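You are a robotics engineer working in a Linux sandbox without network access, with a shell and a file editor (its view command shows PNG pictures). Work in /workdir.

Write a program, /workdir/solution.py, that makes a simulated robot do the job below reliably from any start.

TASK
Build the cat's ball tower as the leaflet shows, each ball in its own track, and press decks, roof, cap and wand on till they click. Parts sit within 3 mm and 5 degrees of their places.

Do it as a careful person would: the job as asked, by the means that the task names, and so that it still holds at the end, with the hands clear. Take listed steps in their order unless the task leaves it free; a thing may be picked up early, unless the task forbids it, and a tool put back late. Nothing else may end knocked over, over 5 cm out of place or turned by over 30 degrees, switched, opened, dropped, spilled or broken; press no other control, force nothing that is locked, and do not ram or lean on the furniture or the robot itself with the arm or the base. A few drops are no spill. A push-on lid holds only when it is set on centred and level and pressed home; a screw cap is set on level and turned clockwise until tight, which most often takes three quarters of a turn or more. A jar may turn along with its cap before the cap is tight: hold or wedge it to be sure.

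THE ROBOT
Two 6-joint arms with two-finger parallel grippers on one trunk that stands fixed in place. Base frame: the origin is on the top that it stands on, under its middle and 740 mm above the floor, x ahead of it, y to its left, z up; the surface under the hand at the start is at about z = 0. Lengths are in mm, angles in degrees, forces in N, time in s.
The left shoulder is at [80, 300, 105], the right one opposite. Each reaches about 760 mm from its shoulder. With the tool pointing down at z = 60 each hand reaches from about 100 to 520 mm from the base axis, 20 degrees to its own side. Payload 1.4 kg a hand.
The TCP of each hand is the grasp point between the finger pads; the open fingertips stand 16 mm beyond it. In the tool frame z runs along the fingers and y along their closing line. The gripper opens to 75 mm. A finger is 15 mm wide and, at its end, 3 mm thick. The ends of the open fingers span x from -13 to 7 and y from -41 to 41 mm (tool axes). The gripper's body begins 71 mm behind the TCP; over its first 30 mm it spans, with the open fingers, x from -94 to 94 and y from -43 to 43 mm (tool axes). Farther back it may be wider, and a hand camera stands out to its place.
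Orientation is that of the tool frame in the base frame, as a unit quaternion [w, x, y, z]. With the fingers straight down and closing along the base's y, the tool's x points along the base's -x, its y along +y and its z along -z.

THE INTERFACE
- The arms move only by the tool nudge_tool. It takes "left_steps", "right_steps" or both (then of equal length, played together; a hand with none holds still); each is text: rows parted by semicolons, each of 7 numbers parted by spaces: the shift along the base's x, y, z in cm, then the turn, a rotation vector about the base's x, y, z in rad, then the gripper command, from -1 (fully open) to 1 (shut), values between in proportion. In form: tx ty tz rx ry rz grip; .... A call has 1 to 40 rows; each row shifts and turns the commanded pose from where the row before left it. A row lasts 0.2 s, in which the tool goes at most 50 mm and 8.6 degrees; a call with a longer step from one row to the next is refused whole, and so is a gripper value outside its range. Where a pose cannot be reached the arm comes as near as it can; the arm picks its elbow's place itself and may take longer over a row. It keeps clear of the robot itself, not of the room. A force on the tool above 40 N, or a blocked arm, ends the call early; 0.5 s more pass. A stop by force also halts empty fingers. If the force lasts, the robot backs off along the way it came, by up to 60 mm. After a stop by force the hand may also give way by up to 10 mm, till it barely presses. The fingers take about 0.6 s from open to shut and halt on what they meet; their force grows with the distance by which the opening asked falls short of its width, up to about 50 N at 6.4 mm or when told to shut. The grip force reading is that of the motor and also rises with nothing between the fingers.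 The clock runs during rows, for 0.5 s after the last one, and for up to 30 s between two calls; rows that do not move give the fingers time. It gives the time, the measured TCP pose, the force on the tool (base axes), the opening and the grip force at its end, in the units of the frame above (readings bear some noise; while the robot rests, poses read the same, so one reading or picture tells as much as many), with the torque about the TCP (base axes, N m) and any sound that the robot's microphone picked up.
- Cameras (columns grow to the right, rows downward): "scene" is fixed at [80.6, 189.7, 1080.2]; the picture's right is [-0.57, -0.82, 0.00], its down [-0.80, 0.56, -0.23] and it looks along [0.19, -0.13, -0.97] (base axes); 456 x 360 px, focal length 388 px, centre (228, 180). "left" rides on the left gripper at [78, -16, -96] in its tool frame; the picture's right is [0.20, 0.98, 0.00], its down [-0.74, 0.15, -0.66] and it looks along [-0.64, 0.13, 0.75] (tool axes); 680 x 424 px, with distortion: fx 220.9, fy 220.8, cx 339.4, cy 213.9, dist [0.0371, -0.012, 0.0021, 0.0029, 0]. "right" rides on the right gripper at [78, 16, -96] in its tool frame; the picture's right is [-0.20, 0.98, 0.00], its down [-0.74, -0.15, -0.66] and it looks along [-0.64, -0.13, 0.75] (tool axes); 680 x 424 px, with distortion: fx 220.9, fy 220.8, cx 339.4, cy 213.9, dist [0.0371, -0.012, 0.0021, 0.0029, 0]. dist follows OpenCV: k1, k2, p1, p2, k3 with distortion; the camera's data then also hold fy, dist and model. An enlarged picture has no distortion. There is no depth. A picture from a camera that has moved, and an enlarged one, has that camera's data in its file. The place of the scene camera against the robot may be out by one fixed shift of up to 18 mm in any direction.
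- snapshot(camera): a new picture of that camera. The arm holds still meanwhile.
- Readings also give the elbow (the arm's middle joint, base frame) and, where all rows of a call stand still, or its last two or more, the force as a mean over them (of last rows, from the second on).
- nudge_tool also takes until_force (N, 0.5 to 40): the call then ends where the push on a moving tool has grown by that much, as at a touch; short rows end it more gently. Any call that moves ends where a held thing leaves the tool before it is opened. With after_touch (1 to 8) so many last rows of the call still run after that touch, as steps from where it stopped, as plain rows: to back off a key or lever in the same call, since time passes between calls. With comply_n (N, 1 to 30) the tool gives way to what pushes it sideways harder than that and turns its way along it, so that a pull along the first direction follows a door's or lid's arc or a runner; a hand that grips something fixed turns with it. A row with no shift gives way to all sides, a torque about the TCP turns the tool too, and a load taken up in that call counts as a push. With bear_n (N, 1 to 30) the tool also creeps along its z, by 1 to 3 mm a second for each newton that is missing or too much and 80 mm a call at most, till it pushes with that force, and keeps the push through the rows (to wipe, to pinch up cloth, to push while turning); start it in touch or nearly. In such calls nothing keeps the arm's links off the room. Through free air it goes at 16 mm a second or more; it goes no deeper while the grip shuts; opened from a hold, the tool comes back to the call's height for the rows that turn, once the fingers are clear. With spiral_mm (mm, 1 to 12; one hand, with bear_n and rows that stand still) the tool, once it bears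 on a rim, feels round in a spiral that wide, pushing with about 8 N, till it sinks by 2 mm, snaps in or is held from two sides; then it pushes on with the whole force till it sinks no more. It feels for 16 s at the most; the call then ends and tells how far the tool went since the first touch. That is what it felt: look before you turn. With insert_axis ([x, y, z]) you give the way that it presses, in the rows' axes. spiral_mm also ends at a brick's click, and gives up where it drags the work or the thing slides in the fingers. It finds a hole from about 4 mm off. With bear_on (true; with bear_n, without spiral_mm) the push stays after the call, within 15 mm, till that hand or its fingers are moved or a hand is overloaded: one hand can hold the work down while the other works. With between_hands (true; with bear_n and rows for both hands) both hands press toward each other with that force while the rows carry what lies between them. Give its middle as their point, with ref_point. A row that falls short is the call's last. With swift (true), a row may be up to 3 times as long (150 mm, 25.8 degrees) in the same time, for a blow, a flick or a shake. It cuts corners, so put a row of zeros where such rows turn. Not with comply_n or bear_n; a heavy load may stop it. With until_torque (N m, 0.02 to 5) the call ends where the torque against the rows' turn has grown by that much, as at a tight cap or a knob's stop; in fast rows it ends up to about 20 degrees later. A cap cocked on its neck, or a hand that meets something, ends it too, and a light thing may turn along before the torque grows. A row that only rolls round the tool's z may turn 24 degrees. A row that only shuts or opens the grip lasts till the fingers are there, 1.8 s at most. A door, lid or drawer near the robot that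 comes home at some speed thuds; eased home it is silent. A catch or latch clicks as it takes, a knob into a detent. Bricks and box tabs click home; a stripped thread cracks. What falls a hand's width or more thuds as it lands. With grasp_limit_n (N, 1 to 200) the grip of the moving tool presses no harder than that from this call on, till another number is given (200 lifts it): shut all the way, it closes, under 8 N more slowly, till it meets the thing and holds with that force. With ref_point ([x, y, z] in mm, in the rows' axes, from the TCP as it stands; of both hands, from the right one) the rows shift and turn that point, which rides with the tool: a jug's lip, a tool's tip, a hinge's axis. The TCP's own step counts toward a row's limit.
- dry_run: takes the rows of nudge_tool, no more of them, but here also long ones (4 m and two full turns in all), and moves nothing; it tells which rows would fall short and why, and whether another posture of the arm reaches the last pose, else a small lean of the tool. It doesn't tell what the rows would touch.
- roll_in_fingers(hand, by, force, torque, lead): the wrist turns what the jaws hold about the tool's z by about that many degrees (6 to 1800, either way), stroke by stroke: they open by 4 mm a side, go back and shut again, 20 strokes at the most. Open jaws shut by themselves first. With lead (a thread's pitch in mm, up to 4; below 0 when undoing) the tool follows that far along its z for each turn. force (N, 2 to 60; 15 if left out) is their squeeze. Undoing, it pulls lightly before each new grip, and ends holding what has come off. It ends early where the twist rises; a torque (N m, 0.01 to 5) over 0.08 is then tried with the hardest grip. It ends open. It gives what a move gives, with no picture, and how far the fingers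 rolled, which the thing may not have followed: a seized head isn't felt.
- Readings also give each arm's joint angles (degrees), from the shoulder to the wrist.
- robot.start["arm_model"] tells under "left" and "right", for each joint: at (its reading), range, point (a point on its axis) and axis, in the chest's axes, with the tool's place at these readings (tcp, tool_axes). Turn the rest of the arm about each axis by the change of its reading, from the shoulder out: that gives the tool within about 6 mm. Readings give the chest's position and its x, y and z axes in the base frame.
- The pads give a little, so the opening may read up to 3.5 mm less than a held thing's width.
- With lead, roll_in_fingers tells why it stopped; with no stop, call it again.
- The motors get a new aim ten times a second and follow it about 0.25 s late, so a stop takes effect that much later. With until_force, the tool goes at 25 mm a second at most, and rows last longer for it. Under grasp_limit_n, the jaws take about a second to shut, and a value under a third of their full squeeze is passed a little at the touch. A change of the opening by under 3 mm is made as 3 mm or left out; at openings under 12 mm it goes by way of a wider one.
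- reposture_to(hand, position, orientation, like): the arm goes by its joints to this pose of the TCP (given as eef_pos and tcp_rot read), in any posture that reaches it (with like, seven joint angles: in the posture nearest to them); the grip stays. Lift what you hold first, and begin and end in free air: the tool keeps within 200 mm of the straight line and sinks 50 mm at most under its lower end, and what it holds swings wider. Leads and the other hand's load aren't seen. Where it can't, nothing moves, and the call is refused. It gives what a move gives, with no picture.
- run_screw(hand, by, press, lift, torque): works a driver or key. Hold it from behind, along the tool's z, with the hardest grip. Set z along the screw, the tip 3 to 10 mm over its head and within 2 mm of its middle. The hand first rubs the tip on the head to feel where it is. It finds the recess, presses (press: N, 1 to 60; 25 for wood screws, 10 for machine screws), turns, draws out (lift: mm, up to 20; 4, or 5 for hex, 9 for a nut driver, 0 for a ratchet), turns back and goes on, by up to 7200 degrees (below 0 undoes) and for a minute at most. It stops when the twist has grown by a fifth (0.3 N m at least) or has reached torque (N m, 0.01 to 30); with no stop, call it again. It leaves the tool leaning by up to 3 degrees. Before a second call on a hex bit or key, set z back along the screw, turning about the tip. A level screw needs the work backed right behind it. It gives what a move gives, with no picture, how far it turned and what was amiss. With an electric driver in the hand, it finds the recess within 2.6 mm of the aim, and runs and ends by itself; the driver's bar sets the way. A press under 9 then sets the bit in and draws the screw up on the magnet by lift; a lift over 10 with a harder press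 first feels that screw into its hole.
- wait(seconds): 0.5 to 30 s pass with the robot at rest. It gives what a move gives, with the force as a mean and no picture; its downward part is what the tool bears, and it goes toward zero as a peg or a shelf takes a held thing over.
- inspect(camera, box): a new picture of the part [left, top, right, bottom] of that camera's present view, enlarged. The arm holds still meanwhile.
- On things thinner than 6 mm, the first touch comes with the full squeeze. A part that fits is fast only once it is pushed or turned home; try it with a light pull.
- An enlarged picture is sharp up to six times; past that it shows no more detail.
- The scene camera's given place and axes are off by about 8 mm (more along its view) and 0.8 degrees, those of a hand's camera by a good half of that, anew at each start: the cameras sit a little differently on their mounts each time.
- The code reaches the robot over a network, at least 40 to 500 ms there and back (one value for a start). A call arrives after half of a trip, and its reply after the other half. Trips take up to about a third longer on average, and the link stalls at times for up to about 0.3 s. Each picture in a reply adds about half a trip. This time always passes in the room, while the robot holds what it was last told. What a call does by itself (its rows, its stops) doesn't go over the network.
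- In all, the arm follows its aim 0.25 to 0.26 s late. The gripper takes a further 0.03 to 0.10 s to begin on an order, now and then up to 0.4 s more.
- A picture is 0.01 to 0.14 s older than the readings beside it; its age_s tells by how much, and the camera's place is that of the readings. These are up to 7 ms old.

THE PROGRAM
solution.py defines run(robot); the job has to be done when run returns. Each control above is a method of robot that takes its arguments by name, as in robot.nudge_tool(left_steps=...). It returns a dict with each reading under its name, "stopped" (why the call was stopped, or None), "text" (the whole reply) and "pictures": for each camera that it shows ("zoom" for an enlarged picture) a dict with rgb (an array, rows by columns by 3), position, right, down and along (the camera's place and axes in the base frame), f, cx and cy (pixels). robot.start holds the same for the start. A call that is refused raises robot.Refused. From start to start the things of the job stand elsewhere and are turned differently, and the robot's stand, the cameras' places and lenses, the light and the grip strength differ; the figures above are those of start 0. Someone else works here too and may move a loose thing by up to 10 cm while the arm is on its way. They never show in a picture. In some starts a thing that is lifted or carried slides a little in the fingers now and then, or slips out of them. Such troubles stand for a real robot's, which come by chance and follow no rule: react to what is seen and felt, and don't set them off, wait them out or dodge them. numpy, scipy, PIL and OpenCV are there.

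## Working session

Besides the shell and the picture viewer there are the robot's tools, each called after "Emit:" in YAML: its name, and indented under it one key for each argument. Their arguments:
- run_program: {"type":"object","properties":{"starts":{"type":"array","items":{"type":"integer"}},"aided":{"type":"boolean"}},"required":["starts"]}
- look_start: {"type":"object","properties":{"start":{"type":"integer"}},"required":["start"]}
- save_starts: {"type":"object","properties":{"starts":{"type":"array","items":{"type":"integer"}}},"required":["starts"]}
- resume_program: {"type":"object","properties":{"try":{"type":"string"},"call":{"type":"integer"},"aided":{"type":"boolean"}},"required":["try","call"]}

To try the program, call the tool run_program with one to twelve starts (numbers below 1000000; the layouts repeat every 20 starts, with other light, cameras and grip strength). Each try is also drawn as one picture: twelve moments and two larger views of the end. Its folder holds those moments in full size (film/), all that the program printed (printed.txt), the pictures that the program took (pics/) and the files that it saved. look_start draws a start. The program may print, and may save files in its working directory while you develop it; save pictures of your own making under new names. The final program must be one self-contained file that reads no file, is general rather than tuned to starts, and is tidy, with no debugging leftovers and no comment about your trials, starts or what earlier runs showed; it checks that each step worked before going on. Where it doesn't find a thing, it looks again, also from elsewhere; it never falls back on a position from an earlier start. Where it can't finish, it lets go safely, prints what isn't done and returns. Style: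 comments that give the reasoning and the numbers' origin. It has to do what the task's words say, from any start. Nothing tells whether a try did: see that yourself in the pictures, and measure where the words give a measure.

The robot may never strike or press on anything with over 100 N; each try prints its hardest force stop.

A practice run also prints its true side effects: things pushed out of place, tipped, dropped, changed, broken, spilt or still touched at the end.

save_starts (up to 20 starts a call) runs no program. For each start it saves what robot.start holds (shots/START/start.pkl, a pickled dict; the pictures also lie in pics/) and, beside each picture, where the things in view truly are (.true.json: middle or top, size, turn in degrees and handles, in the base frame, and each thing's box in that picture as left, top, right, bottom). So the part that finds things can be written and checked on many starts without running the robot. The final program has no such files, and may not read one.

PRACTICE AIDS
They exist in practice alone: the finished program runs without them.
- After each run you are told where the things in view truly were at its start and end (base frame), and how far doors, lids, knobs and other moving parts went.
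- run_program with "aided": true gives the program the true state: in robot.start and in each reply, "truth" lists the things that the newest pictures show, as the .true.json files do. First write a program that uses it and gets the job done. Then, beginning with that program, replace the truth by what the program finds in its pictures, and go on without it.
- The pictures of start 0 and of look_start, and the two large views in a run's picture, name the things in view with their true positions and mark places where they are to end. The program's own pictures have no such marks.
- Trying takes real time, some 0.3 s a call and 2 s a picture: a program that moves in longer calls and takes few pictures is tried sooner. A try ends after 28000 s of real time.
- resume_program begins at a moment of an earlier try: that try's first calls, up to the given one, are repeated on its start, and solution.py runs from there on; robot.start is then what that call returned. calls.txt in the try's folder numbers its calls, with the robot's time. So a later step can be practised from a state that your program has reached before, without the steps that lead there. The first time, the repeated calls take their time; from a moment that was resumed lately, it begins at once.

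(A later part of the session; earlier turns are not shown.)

```bash
cd /workdir && cat dev/src/3_arm.py
```

```text
# ---------------------------------------------------------------- the arms

class Chain:
    """One arm's kinematics, from the model that the robot gives. Joint angles are in rad."""
    JOINTS = [0, 1, 3, 4, 5, 6]                           # the third of the seven readings is no joint

    def __init__(self, model, chest):
        self.home = np.radians(model['at'])[self.JOINTS]
        self.limits = np.radians(np.array(model['range']) + [0.5, -0.5])[self.JOINTS]
        self.limits[2, 0] = np.radians(22)                # at 14 degrees the elbow is stretched out
        self.points = np.array(model['point'])[self.JOINTS] + chest
        self.axes = unit(np.array(model['axis'])[self.JOINTS])
        self.tcp = np.array(model['tcp']) + chest
        self.tool = turn(rotvec(np.array(model['tool_axes']).T))

    def pose(self, q):
        """TCP, tool axes and Jacobian."""
        R, t, axes, points = np.eye(3), ZERO, [], []
        for point, axis, step in zip(self.points, self.axes, turn(self.axes * (q - self.home)[:, None])):
            axes.append(R @ axis)
            points.append(R @ point + t)
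            R, t = R @ step, t + R @ (point - step @ point)
        p = R @ self.tcp + t
        return p, R @ self.tool, np.vstack([np.cross(axes, p - np.array(points)).T, np.transpose(axes)])

    def solve(self, p, R, q=None):
        """Joint angles for a pose, found from q or with the elbow up; None if there are none."""
        if q is None:
            q = self.home.copy()
            q[0] = np.arctan2(*(p - self.points[0])[1::-1])
        scale = np.array([1, 1, 1, 200, 200, 200])        # 1 rad counts as 200 mm, the hand's length
        for _ in range(30):
            here, axes, J = self.pose(q)
            miss = scale * np.r_[p - here, rotvec(R @ axes.T)]
            if length(miss) < 0.02:
                return q
            J = scale[:, None] * J
            step = np.linalg.solve(J.T @ J + 30 * np.eye(6), J.T @ miss)
            q = q + step * min(1, 0.4 / length(step))
        return None

    def room(self, q):
        """Degrees to the nearest end of a joint's range."""
        return -np.inf if q is None else np.degrees(min((q - self.limits[:, 0]).min(), (self.limits[:, 1] - q).min()))


# Measured with small steps to and fro: how far each joint's aim has to lead before it breaks loose.
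# Once it slides, it trails by 0.6 of that.
BAND = np.radians([0.55, 1.4, 1.3, 1.3, 0.8, 0.8])
TRAIL = 0.6
# With these directions of all joints at once the hand comes down from 18 mm above, almost plumb.
DOWNWARD = BAND * [1, 1, 1, -1, 1, -1]
RUN_UP = [-2, -2, -1.3, -0.6, 0, 0.4, TRAIL, TRAIL, 0]
STIFFNESS = 1000 * np.array([80, 80, 80, 10, 10, 10.0])   # N mm per rad, from force against deflection
# A fingertip's corner as the hand's camera sees it with the gripper open (tool frame).
FINGERTIP = np.array([1.5, 41.0, 15.0])


def hand_points(opening):
    """Points on the edges of fingers, body and camera (tool frame), and on the fingertips' way."""
    points = [(x, y, 15) for x in (-6, 6) for y in np.linspace(-opening / 2, opening / 2, 9)]
    for s in np.linspace(0, 1, 7):
        half = (1 - s) * (opening / 2 + 3.5) + s * 43
        points += [(x, y, 15 - 86 * s) for x in (7, -6 - 88 * s) for y in (-half, half)]
    return np.array(points + [(x, y, z) for x in (64, 92) for y in (-30, 0, 30) for z in (-110, -82)])


class Arm:
    """One arm with its camera.

    The robot takes steps from its last aim, which friction and weight (sag) part from the pose
    read. The pose read differs again from the true one. That error stems mostly from the joints
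    beyond the shoulder, so it is kept in the tool frame (lean, shift) and renewed whenever a level
    thing of known height is seen. p and R are the pose with this error taken out.
    """

    def __init__(self, robot, side):
        self.robot, self.side = robot, side
        self.chain = Chain(robot.start['arm_model'][side], np.array(robot.start['chest position']))
        self.base = at_height(self.chain.points[0], 0)
        self.lean, self.shift, self.sag = np.eye(3), ZERO, np.zeros(6)
        self.mount, self.mount_known, self.backdrop = ZERO, False, 0.0
        self.grip, self.clicked = -1.0, False
        self.load, self.hold = None, None                 # the part in the fingers, and its Fit in the tool frame
        self.source, self.tilt = None, 0                  # where and how it took that part
        self.tower = None                                 # the tower as this arm's readings have it
        self.take(robot.start)
        self.resync()
        picture = robot.start['pictures'][side]
        self.gains = white_balance(picture)
        self.lens = View(picture)
        self.camera_at = (self.lens.eye - self.read_p) @ self.read_R
        self.camera_axes = self.read_R.T @ self.lens.axes

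    # -- readings

    def take(self, reading):
        self.reading = reading  #DBG
        w, x, y, z = reading[self.side + '_tcp_rot']
        self.read_R = Rotation.from_quat([x, y, z, w]).as_matrix()
        self.read_p = np.array(reading[self.side + '_eef_pos'], float)
        q = np.radians(reading[self.side + '_joint angles'])[Chain.JOINTS]
        exact = self.chain.solve(self.read_p, self.read_R, q)
        self.q = q if exact is None else exact
        self.width = reading[self.side + '_grip_width']
        self.force = np.array(reading[self.side + '_contact_force'], float)

    def listen(self, reply):
        heard = reply['text'].partition('heard:')[2]
        self.clicked |= 'snap' in heard or 'click' in heard

    def resync(self):
        """At the start and after a call that was cut short, the robot's aim is the pose read."""
        self.aim, self.aim_p, self.aim_R = self.q, self.read_p, self.read_R

    @property
    def p(self):
        return self.read_p + self.read_R @ self.shift

    @property
    def R(self):
        return self.read_R @ self.lean

    @property
    def carried(self):
        return Fit(self.p + self.R @ self.hold.p, self.R @ self.hold.axis)

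    @carried.setter
    def carried(self, fit):
        self.hold = Fit((fit.p - self.p) @ self.R, fit.axis @ self.R)

    def shifted_holds(self):
        """Guesses for the load, which may have swung about the closing line."""
        grasp = self.carried.raised(self.load.hold)
        return [Fit(grasp.p, turn(angle * self.R[:, 1]) @ grasp.axis).raised(-self.load.hold)
                for angle in np.radians([0, -3, 3, -6, 6])]

    def has_load(self):
        return self.load is not None and abs(self.width - self.load.width) < 5

    # -- poses

    def bearing(self, p):
        return np.degrees(np.arctan2(*(p - self.base)[1::-1]))

    def distance(self, p):
        return length((p - self.base)[:2])

    def pose(self, q):
        p, R, _ = self.chain.pose(q)
        return p + R @ self.shift, R @ self.lean

    def solve(self, p, R):
        R = R @ self.lean.T
        return self.chain.solve(p - R @ self.shift, R)

    def reaches(self, p, R, margin=5):
        return self.chain.room(self.solve(p, R)) > margin

    def joints(self, p, R, give=0):
        """Joint angles for a pose; the hand may tilt outward by up to give degrees more to get there."""
        for extra in np.radians(np.arange(0, give + 1, 3)):
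            q = self.solve(p, turn(extra * heading(self.bearing(p) - 90)) @ R)
            if self.chain.room(q) > (2 if give else 0):
                return q
        raise Trouble(f'the {self.side} arm does not reach that far')

    def above(self, p, R, z):
        """Joint angles over p at height z, or None. Close to its base the arm has to stretch out to get high."""
        for out in np.arange(0, max(260 - self.distance(p), 1), 20):
            try:
                return self.joints(at_height(p, z) + out * heading(self.bearing(p)), R, give=51)
            except Trouble:
                continue
        return None

    # -- moving

    def run(self, aims, **options):
        """Sends one row for each set of joint angles."""
        for start in range(0, len(aims), 40):
            rows, before = [], (self.aim, self.aim_p, self.aim_R)
            for aim in aims[start:start + 40]:
                self.aim = np.clip(aim, *self.chain.limits.T)
                p, R, _ = self.chain.pose(self.aim)
                rows.append(' '.join(f'{v:.5f}' for v in (*(p - self.aim_p) / 10, *rotvec(R @ self.aim_R.T), self.grip)))
                self.aim_p, self.aim_R = p, R
            try:
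                reply = self.robot.nudge_tool(**{self.side + '_steps': ';'.join(rows)}, **options)
            except self.robot.Refused as refusal:
                self.aim, self.aim_p, self.aim_R = before
                raise Trouble(f'a move of the {self.side} arm was refused ({refusal})')
            self.take(reply)
            self.listen(reply)
            DBG.call(self, rows, options)  #DBG
            if reply['stopped'] or 'out of reach' in reply['text']:
                self.resync()
                raise Trouble(f"the {self.side} arm stopped short ({reply['stopped'] or 'out of reach'})")

    def ramp(self, start, end, step=30.0):
        """Joint angles from start to end, easing in and out; step is the longest row (mm)."""
        (p0, R0), (p1, R1) = self.pose(start), self.pose(end)
        turning = max(length(rotvec(R1 @ R0.T)), abs(end - start).max())
        count = int(np.ceil(1.5 * max(length(p1 - p0) / step, turning / 0.1, 0.01)))
        t = np.arange(1, count + 1) / count
        return [start + s * (end - start) for s in t * t * (3 - 2 * t)]

    def route(self, start, end, step=30.0):
        """Like ramp, but the TCP's distance from the base and its height change evenly."""
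        first, last = (np.array([self.distance(p), self.bearing(p), p[2]]) for p, _, _ in map(self.chain.pose, (start, end)))
        path = []
        for q in self.ramp(start, end, step):
            r, azimuth, z = first + length(q - start) / (length(end - start) + 1e-9) * (last - first)
            exact = self.chain.solve(self.base + r * heading(azimuth) + z * UP, self.chain.pose(q)[1], q)
            path.append(q if exact is None else exact)
        return path

    def glide(self, stations, step=30.0):
        """Goes through the stations (joint angles), each joint's aim leading by what it trails."""
        aims, here = [], self.q
        for q in stations:
            lead = TRAIL * np.clip(2 * (q - here), -BAND, BAND) - self.sag
            if not aims:
                aims = self.ramp(self.aim, here + lead)
            aims += [a + lead for a in self.route(here, q, step)]
            here = q
        self.run(aims + [aims[-1], here - self.sag])

    def rise(self, height):
        q = self.above(self.p, self.R, self.p[2] + height)
        if q is not None:
            self.glide([q], 10)

    def approach(self, p, R):
        """Comes down on a pose close by. All joints slide the same way each time, so friction
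        repeats to half a millimetre, and what is left of the miss can be learnt as sag."""
        aim = self.joints(p, R) - self.sag
        self.run(self.route(self.aim, aim + RUN_UP[0] * DOWNWARD, 20) + [aim + k * DOWNWARD for k in RUN_UP])
        self.sag = np.clip(self.sag + 0.7 * (self.q - aim - self.sag), -2 * BAND, 2 * BAND)

    def dip(self, depth):
        """Lowers the hand by the shoulder alone; friction holds all other joints still."""
        lever = -self.chain.pose(self.q)[2][2, 1]
        end = self.aim + np.eye(6)[1] * (depth / lever + TRAIL * BAND[1])
        self.run(list(np.linspace(self.aim, end, 6)[1:]))

    def drift_of_dip(self):
        """Level shift of the load's underside for each millimetre of a dip."""
        shoulder = self.chain.pose(self.q)[2][:, 1]
        way = shoulder[:3] + np.cross(shoulder[3:], self.carried.p - self.p)
        return at_height(way / -way[2], 0)

    def leaning_on(self, q, point, force):
        """The aim that pushes straight down on a point from joint angles q. Each joint leads by its
        torque over its stiffness; a plain step down would also push the tower sideways."""
        push = -force * UP
        return q + self.chain.pose(q)[2].T @ np.r_[push, np.cross(point - self.pose(q)[0], push)] / STIFFNESS

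    def can_push(self, p, R, point, force):
        return self.chain.room(self.leaning_on(self.solve(p, R), point, force)) > 0

    def bear_down(self, rest, point, force):
        end = self.leaning_on(rest, point, force) - self.sag
        self.run(self.ramp(self.aim, end, 12) + [end])

    def set_fingers(self, width, **options):
        self.grip = float(np.clip(1 - width / 37.5, -1, 1))
        self.run([self.aim] * 2, **options)

    def is_free_to(self, q):
        """Asks the robot whether it can take that posture without meeting itself."""
        p, R, _ = self.chain.pose(q)
        row = ' '.join(f'{v:.4f}' for v in (*(p - self.aim_p) / 10, *rotvec(R @ self.aim_R.T), self.grip))
        return 'fall short' not in self.robot.dry_run(**{self.side + '_steps': row})['text']

    # -- looking

    @property
    def eye(self):
        return self.p + self.R @ (self.camera_at + self.mount)

    def place_camera(self, view):
        view.eye, view.axes = self.eye, self.R @ self.camera_axes
        return view

    def look(self, points=None):
        """A picture from the hand's camera, enlarged to the given points."""
        if points is None:
            reply = self.robot.snapshot(camera=self.side)
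        else:
            lens = self.place_camera(self.lens)
            size = np.array([lens.w, lens.h])
            pixels = np.clip(lens.project(points), 0, size)
            half = np.clip(((pixels.max(0) - pixels.min(0)) / size).max(), 1 / 5, 0.95) * size / 2
            middle = np.clip((pixels.max(0) + pixels.min(0)) / 2, half, size - half)
            reply = self.robot.inspect(camera=self.side, box=[float(v) for v in np.r_[middle - half, middle + half]])
        DBG.truth(reply)  #DBG
        self.listen(reply)
        return self.place_camera(View(reply['pictures'][self.side if points is None else 'zoom'], self.gains))

    def level_by(self, fit, z, upright=True):
        """Renews shift from a thing that stands at height z, and lean if its axis was seen well."""
        righting = turn(swing(fit.axis, UP)) if upright else np.eye(3)
        place = self.p + righting @ (fit.p - self.p)
        self.lean = self.read_R.T @ righting @ self.R
        self.shift = self.shift + (z - place[2]) * UP @ self.read_R
        return Fit(at_height(place, z), UP, fit.share)

    def measure_mount(self):
        """Adds a picture of the open fingertips, which tell where the camera really sits.

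        The fingers are dark in every picture and any background is light in some, so the lightest
        value of each pixel is kept. The place counts as known once two results in a row agree.
        """
        if self.mount_known or self.grip > -1:
            return
        tips = np.array([FINGERTIP, FINGERTIP * [1, -1, 1]])
        last, self.mount = self.mount, ZERO
        view = self.look(np.vstack([self.p + (tips + [x, y, 0]) @ self.R.T for x in (-25, 20) for y in (-16, 16)]))
        self.mount = last
        self.backdrop = np.maximum(self.backdrop, view.hsv[..., 2])
        DBG.save(view, 'mount')  #DBG
        lines = []
        for tip in tips:
            u, v = view.project(self.p + self.R @ tip)[0]
            mm = view.f / ((self.p + self.R @ tip - view.eye) @ view.axes[:, 2])
            left, top = int(max(u - 14 * mm, 0)), int(max(v - 12 * mm, 0))
            patch = self.backdrop[top:int(v + 18 * mm), left:int(u + 14 * mm)]
            dark = (patch < np.percentile(patch, [5, 70]) @ [0.7, 0.3]).astype(np.uint8)
            count, labels = cv2.connectedComponents(cv2.morphologyEx(dark, cv2.MORPH_OPEN, np.ones((7, 7), np.uint8)))
            if not labels[-1].any():
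                return
            # The finger comes in from the bottom of the picture; its last 2.5 mm are the tip.
            rows, cols = np.nonzero(labels == np.bincount(labels[-1], minlength=count)[1:].argmax() + 1)
            end = rows <= rows.min() + 2.5 * mm
            ray = view.rays([left + cols[end].mean(), top + rows[end].mean()])[0] @ self.R
            lines.append((np.eye(3) - np.outer(ray, ray), tip))
        eye = np.linalg.solve(sum(across for across, _ in lines), sum(across @ tip for across, tip in lines))
        miss = max(length(across @ (eye - tip)) for across, tip in lines)
        DBG.say('mount', self.side, eye - self.camera_at, miss)  #DBG
        if miss < 0.7 and length(eye - self.camera_at) < 15:
            self.mount = eye - self.camera_at
            self.mount_known = length(self.mount - last) < 0.7
```

```bash
cd /workdir && cat dev/src/4_table.py
```

```text
# ---------------------------------------------------------------- the table

# Shares of a model's edges that a picture bears out: true fits reach 0.7 to 1, chance ones about 0.5.
PROOF = 0.68                          # for a thing that is sought
LIKELY = 0.55                         # for one that is where it was expected
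GLIMPSE = 0.45                        # for one that is held, and so partly hidden
# The open fingers hide all but a gap of 24 degrees of what lies far off, so lookouts are that far apart.
LOOKOUTS = (10, 34, -14, 58, -38)


def around(part, fit, margin):
    """Points that frame a part with a margin, to aim a picture."""
    rings = [(part.radius + margin, part.bottom - margin), (part.radius + margin, part.top + margin)]
    return ring_points([rings], fit.p, fit.axis)


class Stack:
    """Parts in their seats, as one thing. Its place is the point on the table under its axis."""

    def __init__(self, parts):
        self.solid = Solid([section + [0, part.seat] for part in parts for section in part.solid.sections])
        self.top = max(part.seat + part.top for part in parts)
        # It is known by the colour of its uppermost storey, or by the cap if little else is in view.
        self.storey = [part for part in parts if part.is_wide][-1]
        self.marks = [(self.storey, 0.06)] + [(part, 0.01) for part in parts if part is CAP]

    def spot(self, view):
        return [guess.raised(-self.storey.seat) for guess in spot(view, self.storey, self.storey.seat)]

    def fit(self, view, guess, slack, others=()):
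        starts = [guess] + [fit_part(view, part, guess.raised(part.seat), slack, lean, others).raised(-part.seat)
                            for part, lean in self.marks]
        best = max((fit_edges(view, self.solid, start, others=others) for start in starts), key=share)
        # Its many rings can match their neighbours' edges: a second start each way gets out of that.
        starts = [Fit(best.p + step, best.axis) for step in 2.5 * np.vstack([np.eye(3), -np.eye(3)])]
        return max([best] + [fit_edges(view, self.solid, start, others=others) for start in starts], key=share)


class Table:
    """What stands where, the ways of the hands between these things, and the search for them."""

    def __init__(self, robot):
        self.arms = [Arm(robot, 'left'), Arm(robot, 'right')]
        self.built = [FOOT]
        self.places = {}              # where each loose part was last seen
        self.tower = None             # the point on the table under the tower's axis

    @property
    def stack(self):
        return Stack(self.built)

    @property
    def stacks(self):
        """What the tower may look like: a wide part that lies on it, though not yet home, hides the rest."""
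        on_top = [part for part, fit in self.places.items() if part.is_wide and self.on_tower(fit.p)]
        return [self.stack] + [Stack(self.built + [part]) for part in on_top]

    def on_tower(self, p):
        return self.tower is not None and length((p - self.tower)[:2]) < FOOT.radius

    def other(self, arm):
        return self.arms[arm is self.arms[0]]

    # -- ways

    def obstacles(self, without=None):
        """Upright cylinders (x, y, radius, top) round the arms' bases and all that is known to stand about."""
        found = [(*arm.base[:2], 70, 135) for arm in self.arms]
        for part, fit in self.places.items():
            if part is not without:
                found += [(*fit.p[:2], *np.max(piece, 0) + [0, fit.p[2]]) for piece in part.hull]
        for part in self.built if self.tower is not None else []:
            spread = part.track if part.is_ball else 0
            found += [(*self.tower[:2], *np.max(piece, 0) + [spread, part.seat]) for piece in part.hull]
        return np.array(found)

    @staticmethod
    def clearance(arm, p, R, obstacles, opening=75):
        points = p + hand_points(opening) @ R.T
        if arm.load:
            points = np.vstack([points, ring_points(arm.load.hull, p + R @ arm.hold.p, R @ arm.hold.axis)])
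        beside = np.linalg.norm(points[:, None, :2] - obstacles[:, :2], axis=2) - obstacles[:, 2]
        above = points[:, 2:] - obstacles[:, 3]
        outside = np.hypot(np.maximum(beside, 0), np.maximum(above, 0))
        return (outside + np.minimum(np.maximum(beside, above), 0)).min()

    def travel(self, arm, p, R, toward=None):
        """Up, across and down; no higher than it takes to pass all things by 25 mm.

        The part that the hand goes toward is no obstacle to it.
        """
        end = arm.joints(p, R, give=30)
        obstacles = self.obstacles(toward)
        ways = []
        for z in max(arm.p[2], p[2]) + np.arange(0, 150, 20):
            stations = [arm.above(arm.p, arm.R, z), arm.above(p, R, z)]
            if any(q is None for q in stations) or (ways and ways[-1][0] > 25):
                break
            ways.append((min(self.clearance(arm, *arm.pose(q), obstacles) for q in arm.route(*stations)), stations))
        room, stations = max(ways, key=lambda way: way[0], default=(0, []))
        if room < 5:
            raise Trouble(f'there is no clear way for the {arm.side} hand')
        arm.glide(stations + [end], 22 if arm.load else 35)

    def lookout(self, arm, inward):
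        """From here the camera sees the table from 150 mm before the arm's base on."""
        azimuth = -inward if arm.side == 'left' else inward
        self.travel(arm, arm.base + 215 * heading(azimuth) + 165 * UP, stance(azimuth, 12))

    # -- loose parts

    def scan(self, arm, wide, part):
        """Checks each likely place in a wide picture by an enlarged one."""
        for guess in spot(wide, part, part.rest):
            if self.on_tower(guess.p) or arm.distance(guess.p) > 600:
                continue
            view = arm.look(around(part, guess, 25))
            fit = fit_part(view, part, guess, 10, 0.06)
            DBG.say('scan', arm.side, part.name, guess.p, guess.share, '->', fit.p, slant(fit.axis), fit.share, DBG.true(part), DBG.save(view, part.name, guess))  #DBG
            if fit.share > PROOF and abs(fit.p[2] - part.rest) < 30 and slant(fit.axis) < 15:
                self.places[part] = Fit(view.on_plane(view.project(fit.p), part.rest)[0], UP)
                return

    def search(self, parts):
        """Looks from one lookout after the other till the tower and the parts are found."""
        for inward, arm in ((inward, arm) for inward in LOOKOUTS for arm in self.arms):
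            missing = [part for part in parts if part not in self.places]
            if self.tower is not None and not missing:
                return
            try:
                self.lookout(arm, inward)
            except Trouble:
                continue
            arm.measure_mount()
            wide = arm.look()
            DBG.save(wide, 'scan')  #DBG
            if self.tower is None:
                self.spot_tower(arm, wide)
            for part in missing:
                self.scan(arm, arm.place_camera(wide), part)

    def see_part(self, arm, part, slack, margin):
        """Renews a part's place from close by. If it stands on its tray, it levels the arm's readings."""
        guess = self.places[part]
        view = arm.look(around(part, guess, margin))
        fit = fit_part(view, part, guess, slack, 0.06 if part.is_wide else 0.03, close=[guess] if slack < 5 else [])
        DBG.say('see', arm.side, part.name, fit.p, fit.p - guess.p, slant(fit.axis), fit.share, DBG.true(part), DBG.save(view, part.name, guess))  #DBG
        if fit.share < LIKELY:
            if not self.on_tower(guess.p):
                del self.places[part]
            raise Trouble(f'the {part.name} is not where it was')
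        self.places[part] = fit if self.on_tower(fit.p) else arm.level_by(fit, part.rest, upright=part.is_wide)
        return arm.place_camera(view)

    # -- the tower

    def tower_for(self, arm):
        return arm.tower or Fit(self.tower, UP)

    def finds_tower(self, arm, guess, slack=15):
        """Looks for the tower near a guess; if it is there, notes its place and levels the arm's readings."""
        view = arm.look(ring_points([[(FOOT.radius + slack, 0), (60, self.stacks[-1].top + slack)]], guess.p, UP))
        others = [(arm.load.solid, arm.carried)] if arm.load else []
        fit = max((stack.fit(view, guess, slack, others) for stack in self.stacks), key=share)
        DBG.say('tower', arm.side, fit.p - guess.p, slant(fit.axis), fit.share, DBG.true(FOOT), DBG.save(view, 'tower', guess, len(self.built)))  #DBG
        if fit.share < LIKELY or slant(fit.axis) > 10:
            return False
        arm.tower = arm.level_by(fit, 0)
        self.tower = arm.tower.p
        return True

    def see_tower(self, arm, slack=15):
        if not self.finds_tower(arm, self.tower_for(arm), slack):
            raise Trouble('the tower is not where it was')

    def spot_tower(self, arm, wide):
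        """Looks for the tower anywhere in a wide picture."""
        self.other(arm).tower = None
        guesses = [guess for stack in self.stacks for guess in stack.spot(wide)]
        return any(self.finds_tower(arm, guess) for guess in guesses)

    def post(self, arm):
        """Sets a hand where its camera sees the tower's top from the side, under its own fingers."""
        aside = 0
        for _ in range(5):
            tower = self.tower_for(arm)
            azimuth = arm.bearing(tower.p) + aside
            reach = max(arm.distance(tower.p) - 170, 170)
            self.travel(arm, arm.base + reach * heading(azimuth) + (self.stack.top + 115) * UP, stance(azimuth, 45))
            arm.measure_mount()
            if not aside and self.finds_tower(arm, tower):
                return
            aside = 0 if self.spot_tower(arm, arm.look()) else 24 if aside <= 0 else -24
        raise Trouble('the tower is nowhere to be seen')
```

```bash
cd /workdir && cat dev/src/5_job.py
```

```text
# ---------------------------------------------------------------- the job

TRANSIT = 35                          # room over the tower on the way in: height errors, sag and friction
FIRST_HOVER, HOVER = 14, 5            # room over the mouth while a part is lined up
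DEEP = np.array([-20.0, 0, -38])      # well inside the fingers' triangle, 19 mm clear of the gripper's body
# Push fits take up to about 25 N, and the arm's give and friction use up a quarter of what is asked.
PRESSES = range(16, 41, 4)
ATTEMPTS = 6


def holding(part, fit, R):
    """Pose of the hand that holds a part; R are its axes for a part that stands upright."""
    R = frame(fit.axis) @ R
    return fit.raised(part.hold).p - R @ part.pad, R


def upright_at(arm, place, R):
    """Pose of the hand, turned the least from R, that has its load upright at a place."""
    R = turn(swing(R @ arm.hold.axis, UP)) @ R
    return place - R @ arm.hold.p, R


def over_source(arm, height):
    """Pose of the hand over the place where it took its load; its readings count as they did there."""
    place, R, arm.lean, arm.shift = arm.source
    return upright_at(arm, place + height * UP, R)


class Job(Table):

    def __init__(self, robot):
        super().__init__(robot)
        self.presses = 0              # how often the present step's part was pressed with the full force

    @property
    def to_do(self):
        return STEPS[len(self.built) - 1:]

    @property
    def clicked(self):
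        return any(arm.clicked for arm in self.arms)

    def seat(self, arm, part):
        """Where a part ends; a ball goes in the stretch of its track that is nearest to the arm."""
        tower = self.tower_for(arm).p
        aside = part.track * heading(arm.bearing(tower)) if part.is_ball else ZERO
        return Fit(at_height(tower - aside, part.seat), UP)

    # -- taking and leaving

    def choose_arm(self, part):
        """The nearer arm that can do it, with the least tilt of its hand that reaches over the tower."""
        source = Fit(self.places[part].p, UP)
        # The wand may lean on its way in: with less tilt, its hand's camera keeps the cap in view.
        highest = part.lead + (FIRST_HOVER if part is WAND else TRANSIT)
        push = 36 if part.clicks and part is not WAND else 8
        for arm in sorted(self.arms, key=lambda arm: arm.distance(source.p)):
            goal = self.seat(arm, part)
            for tilt in range(part.tilt, 73, 2):
                there, here = stance(arm.bearing(goal.p), tilt), stance(arm.bearing(source.p), tilt)
                if (all(arm.reaches(*holding(part, goal.raised(z), there), 8) for z in (0, highest))
                        and all(arm.reaches(*holding(part, source.raised(z), here)) for z in (0, 38))
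                        and arm.can_push(*holding(part, goal, there), goal.p, push)):
                    arm.tilt = tilt
                    return arm
        raise Trouble(f'no arm reaches both the {part.name} and the tower')

    def choose_grasp(self, arm, part, opening, rim):
        """The hand's axes for the grasp: as near to the arm's own plane as the room round it allows."""
        place = self.places[part]
        obstacles = np.vstack([self.obstacles(part)] + [(*p[:2], 3, 13) for p in rim])
        options = []
        for offset in range(-90, 91, 10):
            R = stance(arm.bearing(place.p) + offset, arm.tilt)
            if all(arm.reaches(*holding(part, place.raised(z), R)) for z in (0, 38)):
                room = self.clearance(arm, *holding(part, place, R), obstacles, opening)
                options.append((min(room, 12) - 0.04 * abs(offset), room, R))
        for _, room, R in sorted(options, key=lambda option: -option[0])[:8]:
            DBG.say('grasp', part.name, 'tilt', arm.tilt, 'azimuth', np.degrees(np.arctan2(R[1, 2], R[0, 2])) - arm.bearing(place.p), 'room', room, len(rim))  #DBG
            if room > -2 and arm.is_free_to(arm.joints(*holding(part, place, R))):
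                return R
        raise Trouble(f'there is no room to grasp the {part.name}')

    def grasp(self, arm, part):
        # The first look is from at most 430 mm out, which keeps the hand off the things behind the trays.
        place = self.places[part].p
        azimuth, z = arm.bearing(place), max(place[2] + part.top + 50, 115)
        self.travel(arm, arm.base + min(arm.distance(place), 430) * heading(azimuth) + z * UP, stance(azimuth, part.tilt))
        view = self.see_part(arm, part, 15, 40)
        opening = min(part.width + (18 if part is CAP else 26), 75)
        R = self.choose_grasp(arm, part, opening, tray_rim(view, self.places[part].p))

        def over(height):
            return holding(part, self.places[part].raised(height), R)
        self.travel(arm, *over(65), toward=part)
        self.see_part(arm, part, 10, 20)
        # From 38 mm up the fingertips are still clear of the part, or wide on both sides of it.
        for _ in range(3):
            arm.approach(*over(38))
            self.see_part(arm, part, 4, 12)
            if length(arm.p - over(38)[0]) < 3.5:
                break
        if opening < 75:
            arm.set_fingers(opening)
        for allowed in (2, 5):
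            arm.approach(*over(0))
            if length(arm.p - over(0)[0]) < allowed:
                break
        else:
            raise Trouble(f'the hand does not get down round the {part.name}')
        arm.set_fingers(0, grasp_limit_n=part.squeeze)
        arm.load, arm.carried = part, self.places.pop(part)
        # Shutting, the fingers draw the part into their middle.
        arm.hold.p[1] = -part.hold * arm.hold.axis[1]
        arm.source = arm.carried.p, arm.R, arm.lean, arm.shift
        if not arm.has_load():
            raise Trouble(f'the fingers missed the {part.name}')

    def see_load(self, arm):
        """Checks that the part is still held, and measures how."""
        part, guess = arm.load, arm.carried
        if not arm.has_load():
            raise Trouble(f'the {part.name} slipped out')
        view = arm.look(around(part, guess, 15))
        fit = fit_part(view, part, guess, 5, 0.08, close=arm.shifted_holds())
        if fit.share > GLIMPSE:
            arm.carried = fit
        DBG.say('load', part.name, (fit.p - guess.p) @ arm.R, np.degrees(swing(guess.axis, fit.axis)) @ arm.R, 'pad', arm.hold.p + part.hold * arm.hold.axis, fit.share, DBG.true(part), DBG.save(view, 'held ' + part.name, guess, arm.p, arm.R))  #DBG

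    def unload(self, arm):
        """Notes that the part has left the hand. Over the tower, it is taken to be in its seat till it is seen."""
        if self.on_tower(arm.carried.p):
            self.places[arm.load] = self.seat(arm, arm.load)
        arm.load = None

    def let_go(self, arm):
        """Opens, rises clear of the part, and opens fully."""
        part = arm.load
        self.unload(arm)
        # In a track there is little room beside a ball.
        arm.set_fingers(75 if part is WAND else part.width + (16 if part.is_ball else 25))
        away = 45 * UP - (45 * arm.R[:, 2] if part is WAND else ZERO)
        arm.glide([arm.joints(arm.p + away, arm.R, give=21)], 15)
        if arm.grip > -1:
            arm.set_fingers(75)

    # -- balls

    def lay_ball(self, arm, part):
        R = stance(arm.bearing(self.tower), arm.tilt)

        def over(height):
            arm.hold.axis = UP @ R
            return upright_at(arm, self.seat(arm, part).raised(height).p, R)
        self.travel(arm, *over(60))
        self.see_tower(arm)
        arm.approach(*over(28))
        self.see_load(arm)
        self.see_tower(arm, 4)
        arm.approach(*over(12))
        arm.approach(*over(0))
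        DBG.say('ball at', arm.carried.p - self.seat(arm, part).p)  #DBG
        self.let_go(arm)

    def in_track(self, arm, part):
        """Does this hand's camera show the ball lying in its track? It may have rolled along."""
        guess = self.tower_for(arm)
        view = arm.look(ring_points([[(part.track + 45, part.seat + z) for z in (-25, 40)]], guess.p, UP))
        tower = self.stack.fit(view, guess, 12)
        for guess in spot(view, part, part.seat + tower.p[2]):
            fit = fit_part(view, part, guess, 5, 0, [(self.stack.solid, tower)])
            # A ball's size tells its distance only to some per cent, so the track's level is used for that.
            middle = view.on_plane(view.project(fit.p), tower.p[2] + part.seat + (tower.p - fit.p)[:2] @ tower.axis[:2])[0]
            off_track = length(((middle - tower.p) @ frame(tower.axis))[:2]) - part.track
            DBG.say('track', arm.side, part.name, off_track, length(middle - fit.p) / length(middle - view.eye), fit.share, tower.share, DBG.true(part), DBG.save(view, 'track', tower, len(self.built)))  #DBG
            if min(fit.share, tower.share) < GLIMPSE:
                continue
            if abs(off_track) < 7 and length(middle - fit.p) < 0.07 * length(middle - view.eye):
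                return True
            if self.on_tower(fit.p):
                self.places[part] = fit
        return False

    # -- measuring a part against its seat

    def sight(self, arm, part, guess, slack, lean=0.06, close=()):
        """One camera's measure of a part against the tower; the guess is in that arm's readings.

        Gives the part as seen, and its offset: its underside and axis in the tower's frame,
        counted from its seat.
        """
        room = 15 if part.is_wide else 35
        tower = self.tower_for(arm)
        view = arm.look(np.vstack([around(part, guess, room), around(part, tower.raised(part.seat - 40), room)]))
        tower = self.stack.fit(view, tower, 10, [(part.solid, guess)])
        fit = fit_part(view, part, guess, slack, lean, [(self.stack.solid, tower)], [guess, *close])
        tower = fit_edges(view, self.stack.solid, tower, others=[(part.solid, fit)])
        axes = frame(tower.axis)
        offset = Fit((fit.p - tower.p) @ axes - part.seat * UP, fit.axis @ axes, min(fit.share, tower.share))
        DBG.say('   sight', arm.side, part.name, offset.p, np.degrees(swing(UP, offset.axis))[:2], fit.share, tower.share, 'surprise', fit.p - guess.p, DBG.true(part), DBG.true(FOOT), DBG.save(view, 'sight', guess, tower, len(self.built)))  #DBG
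        if tower.share > GLIMPSE:
            arm.tower = tower
        return fit, offset

    def watch(self, arm, slack):
        """The offset of this hand's load as the other hand sees it."""
        watcher = self.other(arm)
        ours, theirs = self.tower_for(arm), self.tower_for(watcher)
        across = frame(theirs.axis) @ frame(ours.axis).T
        guess = Fit(theirs.p + across @ (arm.carried.p - ours.p), across @ arm.carried.axis)
        # The watcher sees only the wand's short sleeve well, which tells its axis worse than the readings do.
        return self.sight(watcher, arm.load, guess, slack, 0.015 if arm.load is WAND else 0.06)[1]

    def cross_bearing(self, arm, ours, theirs):
        """Joins two offsets: left and right by the hand's own camera, all but depth by the watcher's."""
        across = heading(arm.bearing(self.tower) + 90)
        line = unit(self.tower + arm.load.seat * UP - self.other(arm).eye)
        trusted = np.eye(3) - np.outer(line, line)
        gain = np.linalg.solve(np.outer(across, across) + trusted + 0.03 * np.eye(3), trusted)
        DBG.say('   fused', ours.p + gain @ (theirs.p - ours.p))  #DBG
        return Fit(ours.p + gain @ (theirs.p - ours.p), unit(ours.axis + gain @ (theirs.axis - ours.axis)), ours.share)

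    def gauge(self, arm, slack=6):
        """The offset of the carried part.

        A wide part hides the tower from its own hand's camera, so the other hand watches it. Pot
        and cap are seen best by their own hand. Under the long wand that camera sees the tower
        only in the last 25 mm, and too little of it for more than left and right, which is just
        what the watcher judges worst.
        """
        part, offsets = arm.load, []
        if not arm.has_load():
            raise Trouble(f'the {part.name} slipped out')
        gap = arm.carried.p[2] - self.tower_for(arm).p[2] - part.seat - part.lead
        if part in (POT, CAP) or (part is WAND and gap < 25):
            fit, offset = self.sight(arm, part, arm.carried, slack, close=arm.shifted_holds())
            if fit.share > GLIMPSE:
                arm.carried = fit
            if offset.share > GLIMPSE:
                offsets.append(offset)
        if part is WAND or not offsets:
            offset = self.watch(arm, slack)
            if offset.share > GLIMPSE:
                offsets.append(offset)
        if not offsets:
            raise Trouble(f'the {part.name} cannot be made out over the tower')
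        offset = self.cross_bearing(arm, *offsets) if len(offsets) == 2 else offsets[0]
        axis = turn(swing(offset.axis, UP)) @ arm.carried.axis
        arm.tower = Fit(arm.carried.p - frame(axis) @ (offset.p + part.seat * UP), axis)
        return offset

    def is_engaged(self, arm):
        """Does the held part reach into the one below?"""
        part = arm.load
        if part.is_ball or length(arm.carried.p - self.seat(arm, part).p) > 30:
            return False
        offset = self.gauge(arm)
        return offset.p[2] < part.lead - 3 and length(offset.p[:2]) < 4

    def is_seated(self, arm, part):
        """The task allows 3 mm and 5 degrees. A part that lies elsewhere on the tower is noted."""
        fit, offset = self.sight(arm, part, self.tower_for(arm).raised(part.seat), 12)
        if offset.share < LIKELY:
            return False
        self.places[part] = fit
        return abs(offset.p[2]) < 2.5 and length(offset.p[:2]) < 3 and slant(offset.axis) < 5

    # -- fitting

    @staticmethod
    def corrected(arm, offset, wanted):
        """Pose of the hand that brings the load upright, from the gauged to the wanted offset."""
        righting = turn(swing(offset.axis, UP))
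        underside = arm.carried.p
        moved = underside + frame(arm.tower.axis) @ (wanted - offset.p)
        return moved + righting @ (arm.p - underside), righting @ arm.R

    def line_up(self, arm, part):
        """Hovers the part over its mouth, so placed that a dip takes it through the middle.

        Chamfers catch a wide part from 2 mm off, the others from 1 to 2 mm. The hand repeats to
        about 0.8 mm, so the demand is eased a little with each round.
        """
        tolerance = 1.2 if part.is_wide else 0.7
        for count in range(9):
            offset = self.gauge(arm, 6 if count else 15)
            gap = offset.p[2] - part.lead
            miss = length((offset.p + max(gap, 0) * arm.drift_of_dip())[:2])
            DBG.say('gauge', part.name, 'gap', gap, 'miss', miss, 'slant', slant(offset.axis))  #DBG
            if gap < HOVER + 4 and miss < tolerance * (1 + 0.15 * count) and slant(offset.axis) < 1.5 + 0.3 * count:
                return offset
            height = HOVER if count and miss < 8 else FIRST_HOVER
            arm.approach(*self.corrected(arm, offset, (part.lead + height) * UP - height * arm.drift_of_dip()))
        raise Trouble(f'the {part.name} cannot be lined up')

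    def insert(self, arm, part):
        """Brings the part over the tower and lowers it into its mouth."""
        goal = self.seat(arm, part)
        self.travel(arm, *upright_at(arm, goal.raised(part.lead + TRANSIT).p, stance(arm.bearing(goal.p), arm.tilt)))
        self.see_load(arm)
        if part in (POT, CAP):
            self.see_tower(arm)
        offset = self.line_up(arm, part)
        seated = self.corrected(arm, offset, ZERO)
        arm.dip(offset.p[2] - part.lead + 4)
        arm.glide([arm.joints(*seated)], 4)
        if not (self.clicked or self.is_engaged(arm)):
            raise Trouble(f'the {part.name} caught on the rim')

    def press(self, arm, forces):
        """Presses harder step by step, till there is a click or the robot stops the arm."""
        rest, point = arm.q, arm.carried.raised(arm.load.hold).p
        try:
            for force in forces:
                if not self.clicked:
                    arm.bear_down(rest, point, force)
                    if arm.clicked: DBG.say('SNAP', arm.load.name, force, arm.force)  #DBG
        except Trouble:
            if not arm.has_load():
                raise
        arm.run(arm.ramp(arm.aim, arm.q - arm.sag, 15))

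    def take_deeper(self, arm):
        """Takes the wand anew, now that it stands in its hole. Only the soft fingertips keep it
        from swinging on the way, but through them the press would overload the wrist."""
        wand = arm.carried
        self.unload(arm)
        arm.set_fingers(75)
        for tilt in range(32, 61, 4):
            R = stance(arm.bearing(wand.p), tilt)
            p = wand.raised(WAND.hold).p - R @ DEEP
            if arm.reaches(p + 25 * UP, R) and arm.can_push(p, R, wand.p, 36):
                break
        arm.glide([arm.joints(p, R)], 12)
        for _ in range(4):
            self.see_tower(arm, 8)
            wand, offset = self.sight(arm, WAND, arm.tower.raised(WAND.seat), 4)
            if offset.share < LIKELY or offset.p[2] > 6:
                raise Trouble('the wand does not stand in its hole')
            p = wand.raised(WAND.hold).p - R @ DEEP
            if length(arm.p - p) < 6 and abs((arm.p - p) @ R[:, 1]) < 1.5:
                break
            arm.approach(p, R)
        arm.set_fingers(0)
        arm.load, arm.carried = WAND, wand
        del self.places[WAND]

    def set_on(self, arm, part):
        if not self.is_engaged(arm):
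            self.insert(arm, part)
        # The pot only has to slide down to its floor, and the wand far enough to stand by itself.
        if part in (POT, WAND) and (arm.carried.p - arm.tower.p) @ arm.tower.axis > part.seat + 2:
            self.press(arm, [8])
        if part is WAND and not self.clicked:
            self.take_deeper(arm)
        if part.clicks:
            self.press(arm, PRESSES)
            self.presses += 1
        self.let_go(arm)

    # -- the steps

    def is_done(self, part, cameras):
        """A part that sits right but stays silent under three full presses is left as it is."""
        if not any((self.in_track if part.is_ball else self.is_seated)(arm, part) for arm in cameras):
            return False
        return not part.clicks or self.clicked or self.presses >= 3

    def attempt(self, part):
        """Goes on from wherever the part is: on the tower, on the table or in a hand."""
        if part in self.places and self.on_tower(self.places[part].p):
            for arm in self.arms:
                self.post(arm)
            del self.places[part]
            if self.is_done(part, self.arms):
                return
        arm = next((arm for arm in self.arms if arm.load), None)
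        if arm is None:
            self.search([part])
            if self.tower is None or part not in self.places:
                raise Trouble(f'the {FOOT.name if self.tower is None else part.name} is nowhere to be seen')
            arm = self.choose_arm(part)
        DBG.say('=====', part.name, arm.side, arm.tilt)  #DBG
        self.post(self.other(arm))
        if not arm.load:
            self.grasp(arm, part)
            if not self.is_engaged(arm):
                arm.rise(45)
                self.see_load(arm)
        (self.lay_ball if part.is_ball else self.set_on)(arm, part)
        if not self.is_done(part, [self.other(arm), arm]):
            raise Trouble(f'the {part.name} is not home')

    def recover(self, arm):
        """Takes a hand up and out of whatever it was doing, and its load out of the tower's view."""
        arm.tower = None
        if arm.load and (self.clicked or not arm.has_load()):
            self.unload(arm)
        if arm.load:
            arm.rise(30)
            self.travel(arm, *over_source(arm, 45))
        elif arm.grip > -1:
            arm.set_fingers(arm.width + 20)
            arm.rise(45)
            arm.set_fingers(75)

    def step(self, part):
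        self.presses = 0
        for arm in self.arms:
            arm.clicked = False
        for count in range(ATTEMPTS):
            try:
                for arm in self.arms if count else []:
                    self.recover(arm)
                self.attempt(part)
            except Trouble as trouble:
                print(f'Trouble with the {part.name}: {trouble}.')
                DBG.say('TROUBLE', trouble)  #DBG
                continue
            if part.clicks and not self.clicked:
                print(f'The {part.name} sits in its place, but no click was heard.')
            self.places.pop(part, None)
            self.built.append(part)
            return True
        return False

    def withdraw(self, arm):
        """Puts back what the hand still holds and takes it away from the tower."""
        self.recover(arm)
        if arm.load:
            for height in (15, 0):
                arm.approach(*over_source(arm, height))
            self.let_go(arm)
        self.lookout(arm, -14)

    def run(self):
        for arm in self.arms:
            arm.measure_mount()
        self.search(self.to_do)
        while self.to_do:
            DBG.mark(self)  #DBG
            if not self.step(self.to_do[0]):
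                print('Not done:', ', '.join(part.name for part in self.to_do))
                break
        for arm in self.arms:
            for _ in range(2):
                try:
                    self.withdraw(arm)
                    break
                except Trouble as trouble:
                    print(f'Trouble in taking the {arm.side} hand away: {trouble}.')


def run(robot):
    Job(robot).run()
```

```bash
cd /workdir && for d in runs/02[03]_start*; do echo -n "$d: "; grep "^mount left" $d/log.txt | tail -1 | tr '\n' ' '; grep "^mount right" $d/log.txt | tail -1; done; cat dev/src/9_dbg.py
```

```text
runs/020_start20: mount left [ 1.2  1.5 -2.9] 0.03 mount right [-3.6 -0.3 -4.3] 0.27
runs/020_start21: mount left [ 2.4  2.8 -1.9] 0.21 mount right [-2.3  3.7 -0.2] 0.44
runs/020_start22: mount left [ 0.1 -0.3  1.7] 0.06 mount right [-2.6  0.6 -1.1] 0.08
runs/020_start23: mount left [-1.   3.4 -1.5] 0.55 mount right [ 5.4  1.6 -9.9] 0.02
runs/020_start26: mount left [ 2.7 -5.  -6.2] 0.09 mount right [-2.   3.6 -7.9] 0.25
runs/020_start27: mount left [-1.9 -1.7  0.2] 0.15 mount right [-5.6 -2.8 -0.8] 0.11
runs/020_start28: mount left [ 5.4 -1.  -2.2] 0.17 mount right [ 1.4 -0.8 -4.8] 0.07
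runs/020_start30: mount left [ 7.1  2.3 -6.9] 0.05 mount right [ 0.  -2.6  2.1] 0.35
runs/020_start34: mount left [ 6.5  1.4 -5.8] 0.09 mount right [-0.4  1.3 -2.5] 0.07
runs/020_start36: mount left [-3.8 -3.4 -6.3] 0.17 mount right [-1.4 -4.7  8.4] 0.31
runs/020_start37: mount left [ 7.1 -3.5 -9.7] 0.16 mount right [ 0.5  4.9 -4.8] 0.34
runs/020_start39: mount left [ 5.6 -0.1 -3.5] 0.03 mount right [-6.1  7.8 -0.5] 0.01
runs/023_start40: mount left [-0.7 -2.6  3.6] 0.1 mount right [ 0.6  3.4 -8.5] 0.08
runs/023_start43: mount left [-1.8  2.5 -4.2] 0.21 mount right [ 11.1   2.6 -10.1] 0.03
runs/023_start44: mount left [ 0.9 -1.5 -6.3] 0.51 mount right [-1.4 -1.  -2. ] 0.06
runs/023_start45: mount left [  5.7   3.8 -11.8] 0.04 mount right [ 3.1  4.7 -7.5] 0.18
runs/023_start48: mount left [ 1.5  0.8 -6.4] 0.38 mount right [-4.7 -0.8 -6.4] 0.11
runs/023_start49: mount left [-3.7  5.6  1. ] 0.23 mount right [ 2.4  4.2 -0.1] 0.36
runs/023_start51: mount left [-4.5 -2.7 -1.5] 0.21 mount right [ 4.8  3.9 -7.7] 0.01
runs/023_start52: mount left [ 4.4  2.5 -7.2] 0.06 mount right [ 1.8 -0.4 -3.9] 0.04
runs/023_start53: mount left [-1.7  1.4 -0.9] 0.26 mount right [-5.5  2.7  3.2] 0.27
runs/023_start54: mount left [ 4.8  1.9 -4. ] 0.04 mount right [-7.1 -3.7  4.6] 0.04
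runs/023_start55: mount left [ 1.7 -0.9 -6.6] 0.02 mount right [-9.6  3.4 -2.3] 0.07
runs/023_start58: mount left [ 4.4 -0.3 -8.9] 0.04 mount right [-1.2  0.9 -4.7] 0.08
import pickle, os
np.set_printoptions(precision=1, suppress=True, linewidth=200)
class DBG:
    log=[]; n=0; f=None; on=True
    @staticmethod
    def say(*a):
        if DBG.f is None: DBG.f=open('log.txt','w')
        print(*[round(float(x),2) if isinstance(x,(float,np.floating)) else x for x in a],file=DBG.f,flush=True)
    @staticmethod
    def edges(view,px,good): view.marks=getattr(view,'marks',[])+[(px,good)]
    @staticmethod
    def save(view,tag,*data):
        if not DBG.on: return
        os.makedirs('v',exist_ok=True); DBG.n+=1
        im=np.ascontiguousarray(view.picture['rgb'][...,::-1]).copy()
        for px,good in getattr(view,'marks',[])[1::2]:
            for q,g in zip(px,good): cv2.circle(im,tuple(int(v) for v in np.round(q)),1,(0,255,255) if g else (0,0,255),-1) if not g else im.__setitem__((int(round(q[1])),int(round(q[0]))),(0,255,255))
        cv2.putText(im,f'{DBG.n} {tag}',(5,15),0,.5,(255,255,255),3); cv2.putText(im,f'{DBG.n} {tag}',(5,15),0,.5,(0,0,0),1)
        cv2.imwrite(f'v/{DBG.n:03d}.jpg',im,[1,92])
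        pic={k:v for k,v in view.picture.items() if k!='rgb'}; pic['png']=cv2.imencode('.jpg',view.picture['rgb'],[1,98,cv2.IMWRITE_JPEG_SAMPLING_FACTOR,cv2.IMWRITE_JPEG_SAMPLING_FACTOR_444])[1]
        pickle.dump((tag,pic,view.gains,view.eye,view.axes,[(d.p,d.axis) if isinstance(d,Fit) else d for d in data]),open(f'v/{DBG.n:03d}.pkl','wb'))
        return f'[v{DBG.n}]'
    @staticmethod
    def call(arm,rows,kw):
        r=arm.reading; h=arm.side
        extra=[l for l in r['text'].split('\n') if not any(l.startswith(k) for k in ('clock','left_','right_','chest','left joints allow','right joints allow'))]
        DBG.log.append(dict(side=h,t=r['clock'],aim_p=arm.aim_p.copy(),aim_R=arm.aim_R.copy(),p=arm.read_p,R=arm.read_R,q=arm.q,F=r[h+'_contact_force'],M=r[h+'_wrist_torque'],n=len(rows)))
        DBG.say('     .',r['clock'],h[0],len(rows),arm.p,'e',arm.read_p-arm.aim_p,np.degrees(rotvec(arm.read_R@arm.aim_R.T)),'F',np.array(r[h+'_contact_force']),'w',arm.width,r['stopped'] or '',*extra)
    T={}
    @staticmethod
    def truth(reply):
        for t in reply.get('truth') or []:
            if t['name']!='track ball': DBG.T[t['name']]=t
        DBG.T['balls']=[t['centre'] for t in reply.get('truth') or [] if t['name']=='track ball']
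    @staticmethod
    def true(part):
        if part.is_ball: return DBG.T.get('balls') or ''
        k={'foot':'ball tower foot','roof':'tower roof','cap':'vented cap','wand':'teaser wand'}.get(part.name,part.name); t=DBG.T.get(k)
        return f"TRUE {t['centre'][:2]} {t['foot_top_z'][0]} tilt {t['tilt']}" if t else ''
    @staticmethod
    def end(): pickle.dump(DBG.log,open('calls.pkl','wb'))
    calls=0
    @staticmethod
    def mark(job):
        allp=[FOOT]+STEPS
        st=dict(n=len(job.built),tower=job.tower,places={allp.index(k):(v.p,v.axis) for k,v in job.places.items()},
            arms=[{k:(getattr(a,k) if k!='tower' else a.tower and (a.tower.p,a.tower.axis)) for k in 'lean shift sag mount mount_known grip read_R read_p q width aim aim_p aim_R gains tower'.split()} for a in job.arms])
        pickle.dump(st,open(f'state{len(job.built)}.pkl','wb')); DBG.say('MARK',len(job.built),'after call',DBG.calls)
    @staticmethod
    def restore(job,st):
        allp=[FOOT]+STEPS
        job.built=allp[:st['n']]; job.tower=st['tower']; job.places={allp[k]:Fit(*v) for k,v in st['places'].items()}
        for a,d in zip(job.arms,st['arms']):
            for k,v in d.items(): setattr(a,k,v if k!='tower' else v and Fit(*v))
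class Counted:
    def __init__(s,r,start=None): s.r=r; s.Refused=r.Refused; s.start=start or r.start
    def __getattr__(s,k):
        f=getattr(s.r,k)
        def g(**kw):
            DBG.calls+=1; return f(**kw)
        return g
_run=run
def run(robot):
    import time,traceback; t0=time.time()
    try: _run(Counted(robot))
    except Exception: DBG.say(traceback.format_exc()); raise
    finally: DBG.end(); DBG.say('END real',time.time()-t0,'cpu',time.process_time())
```

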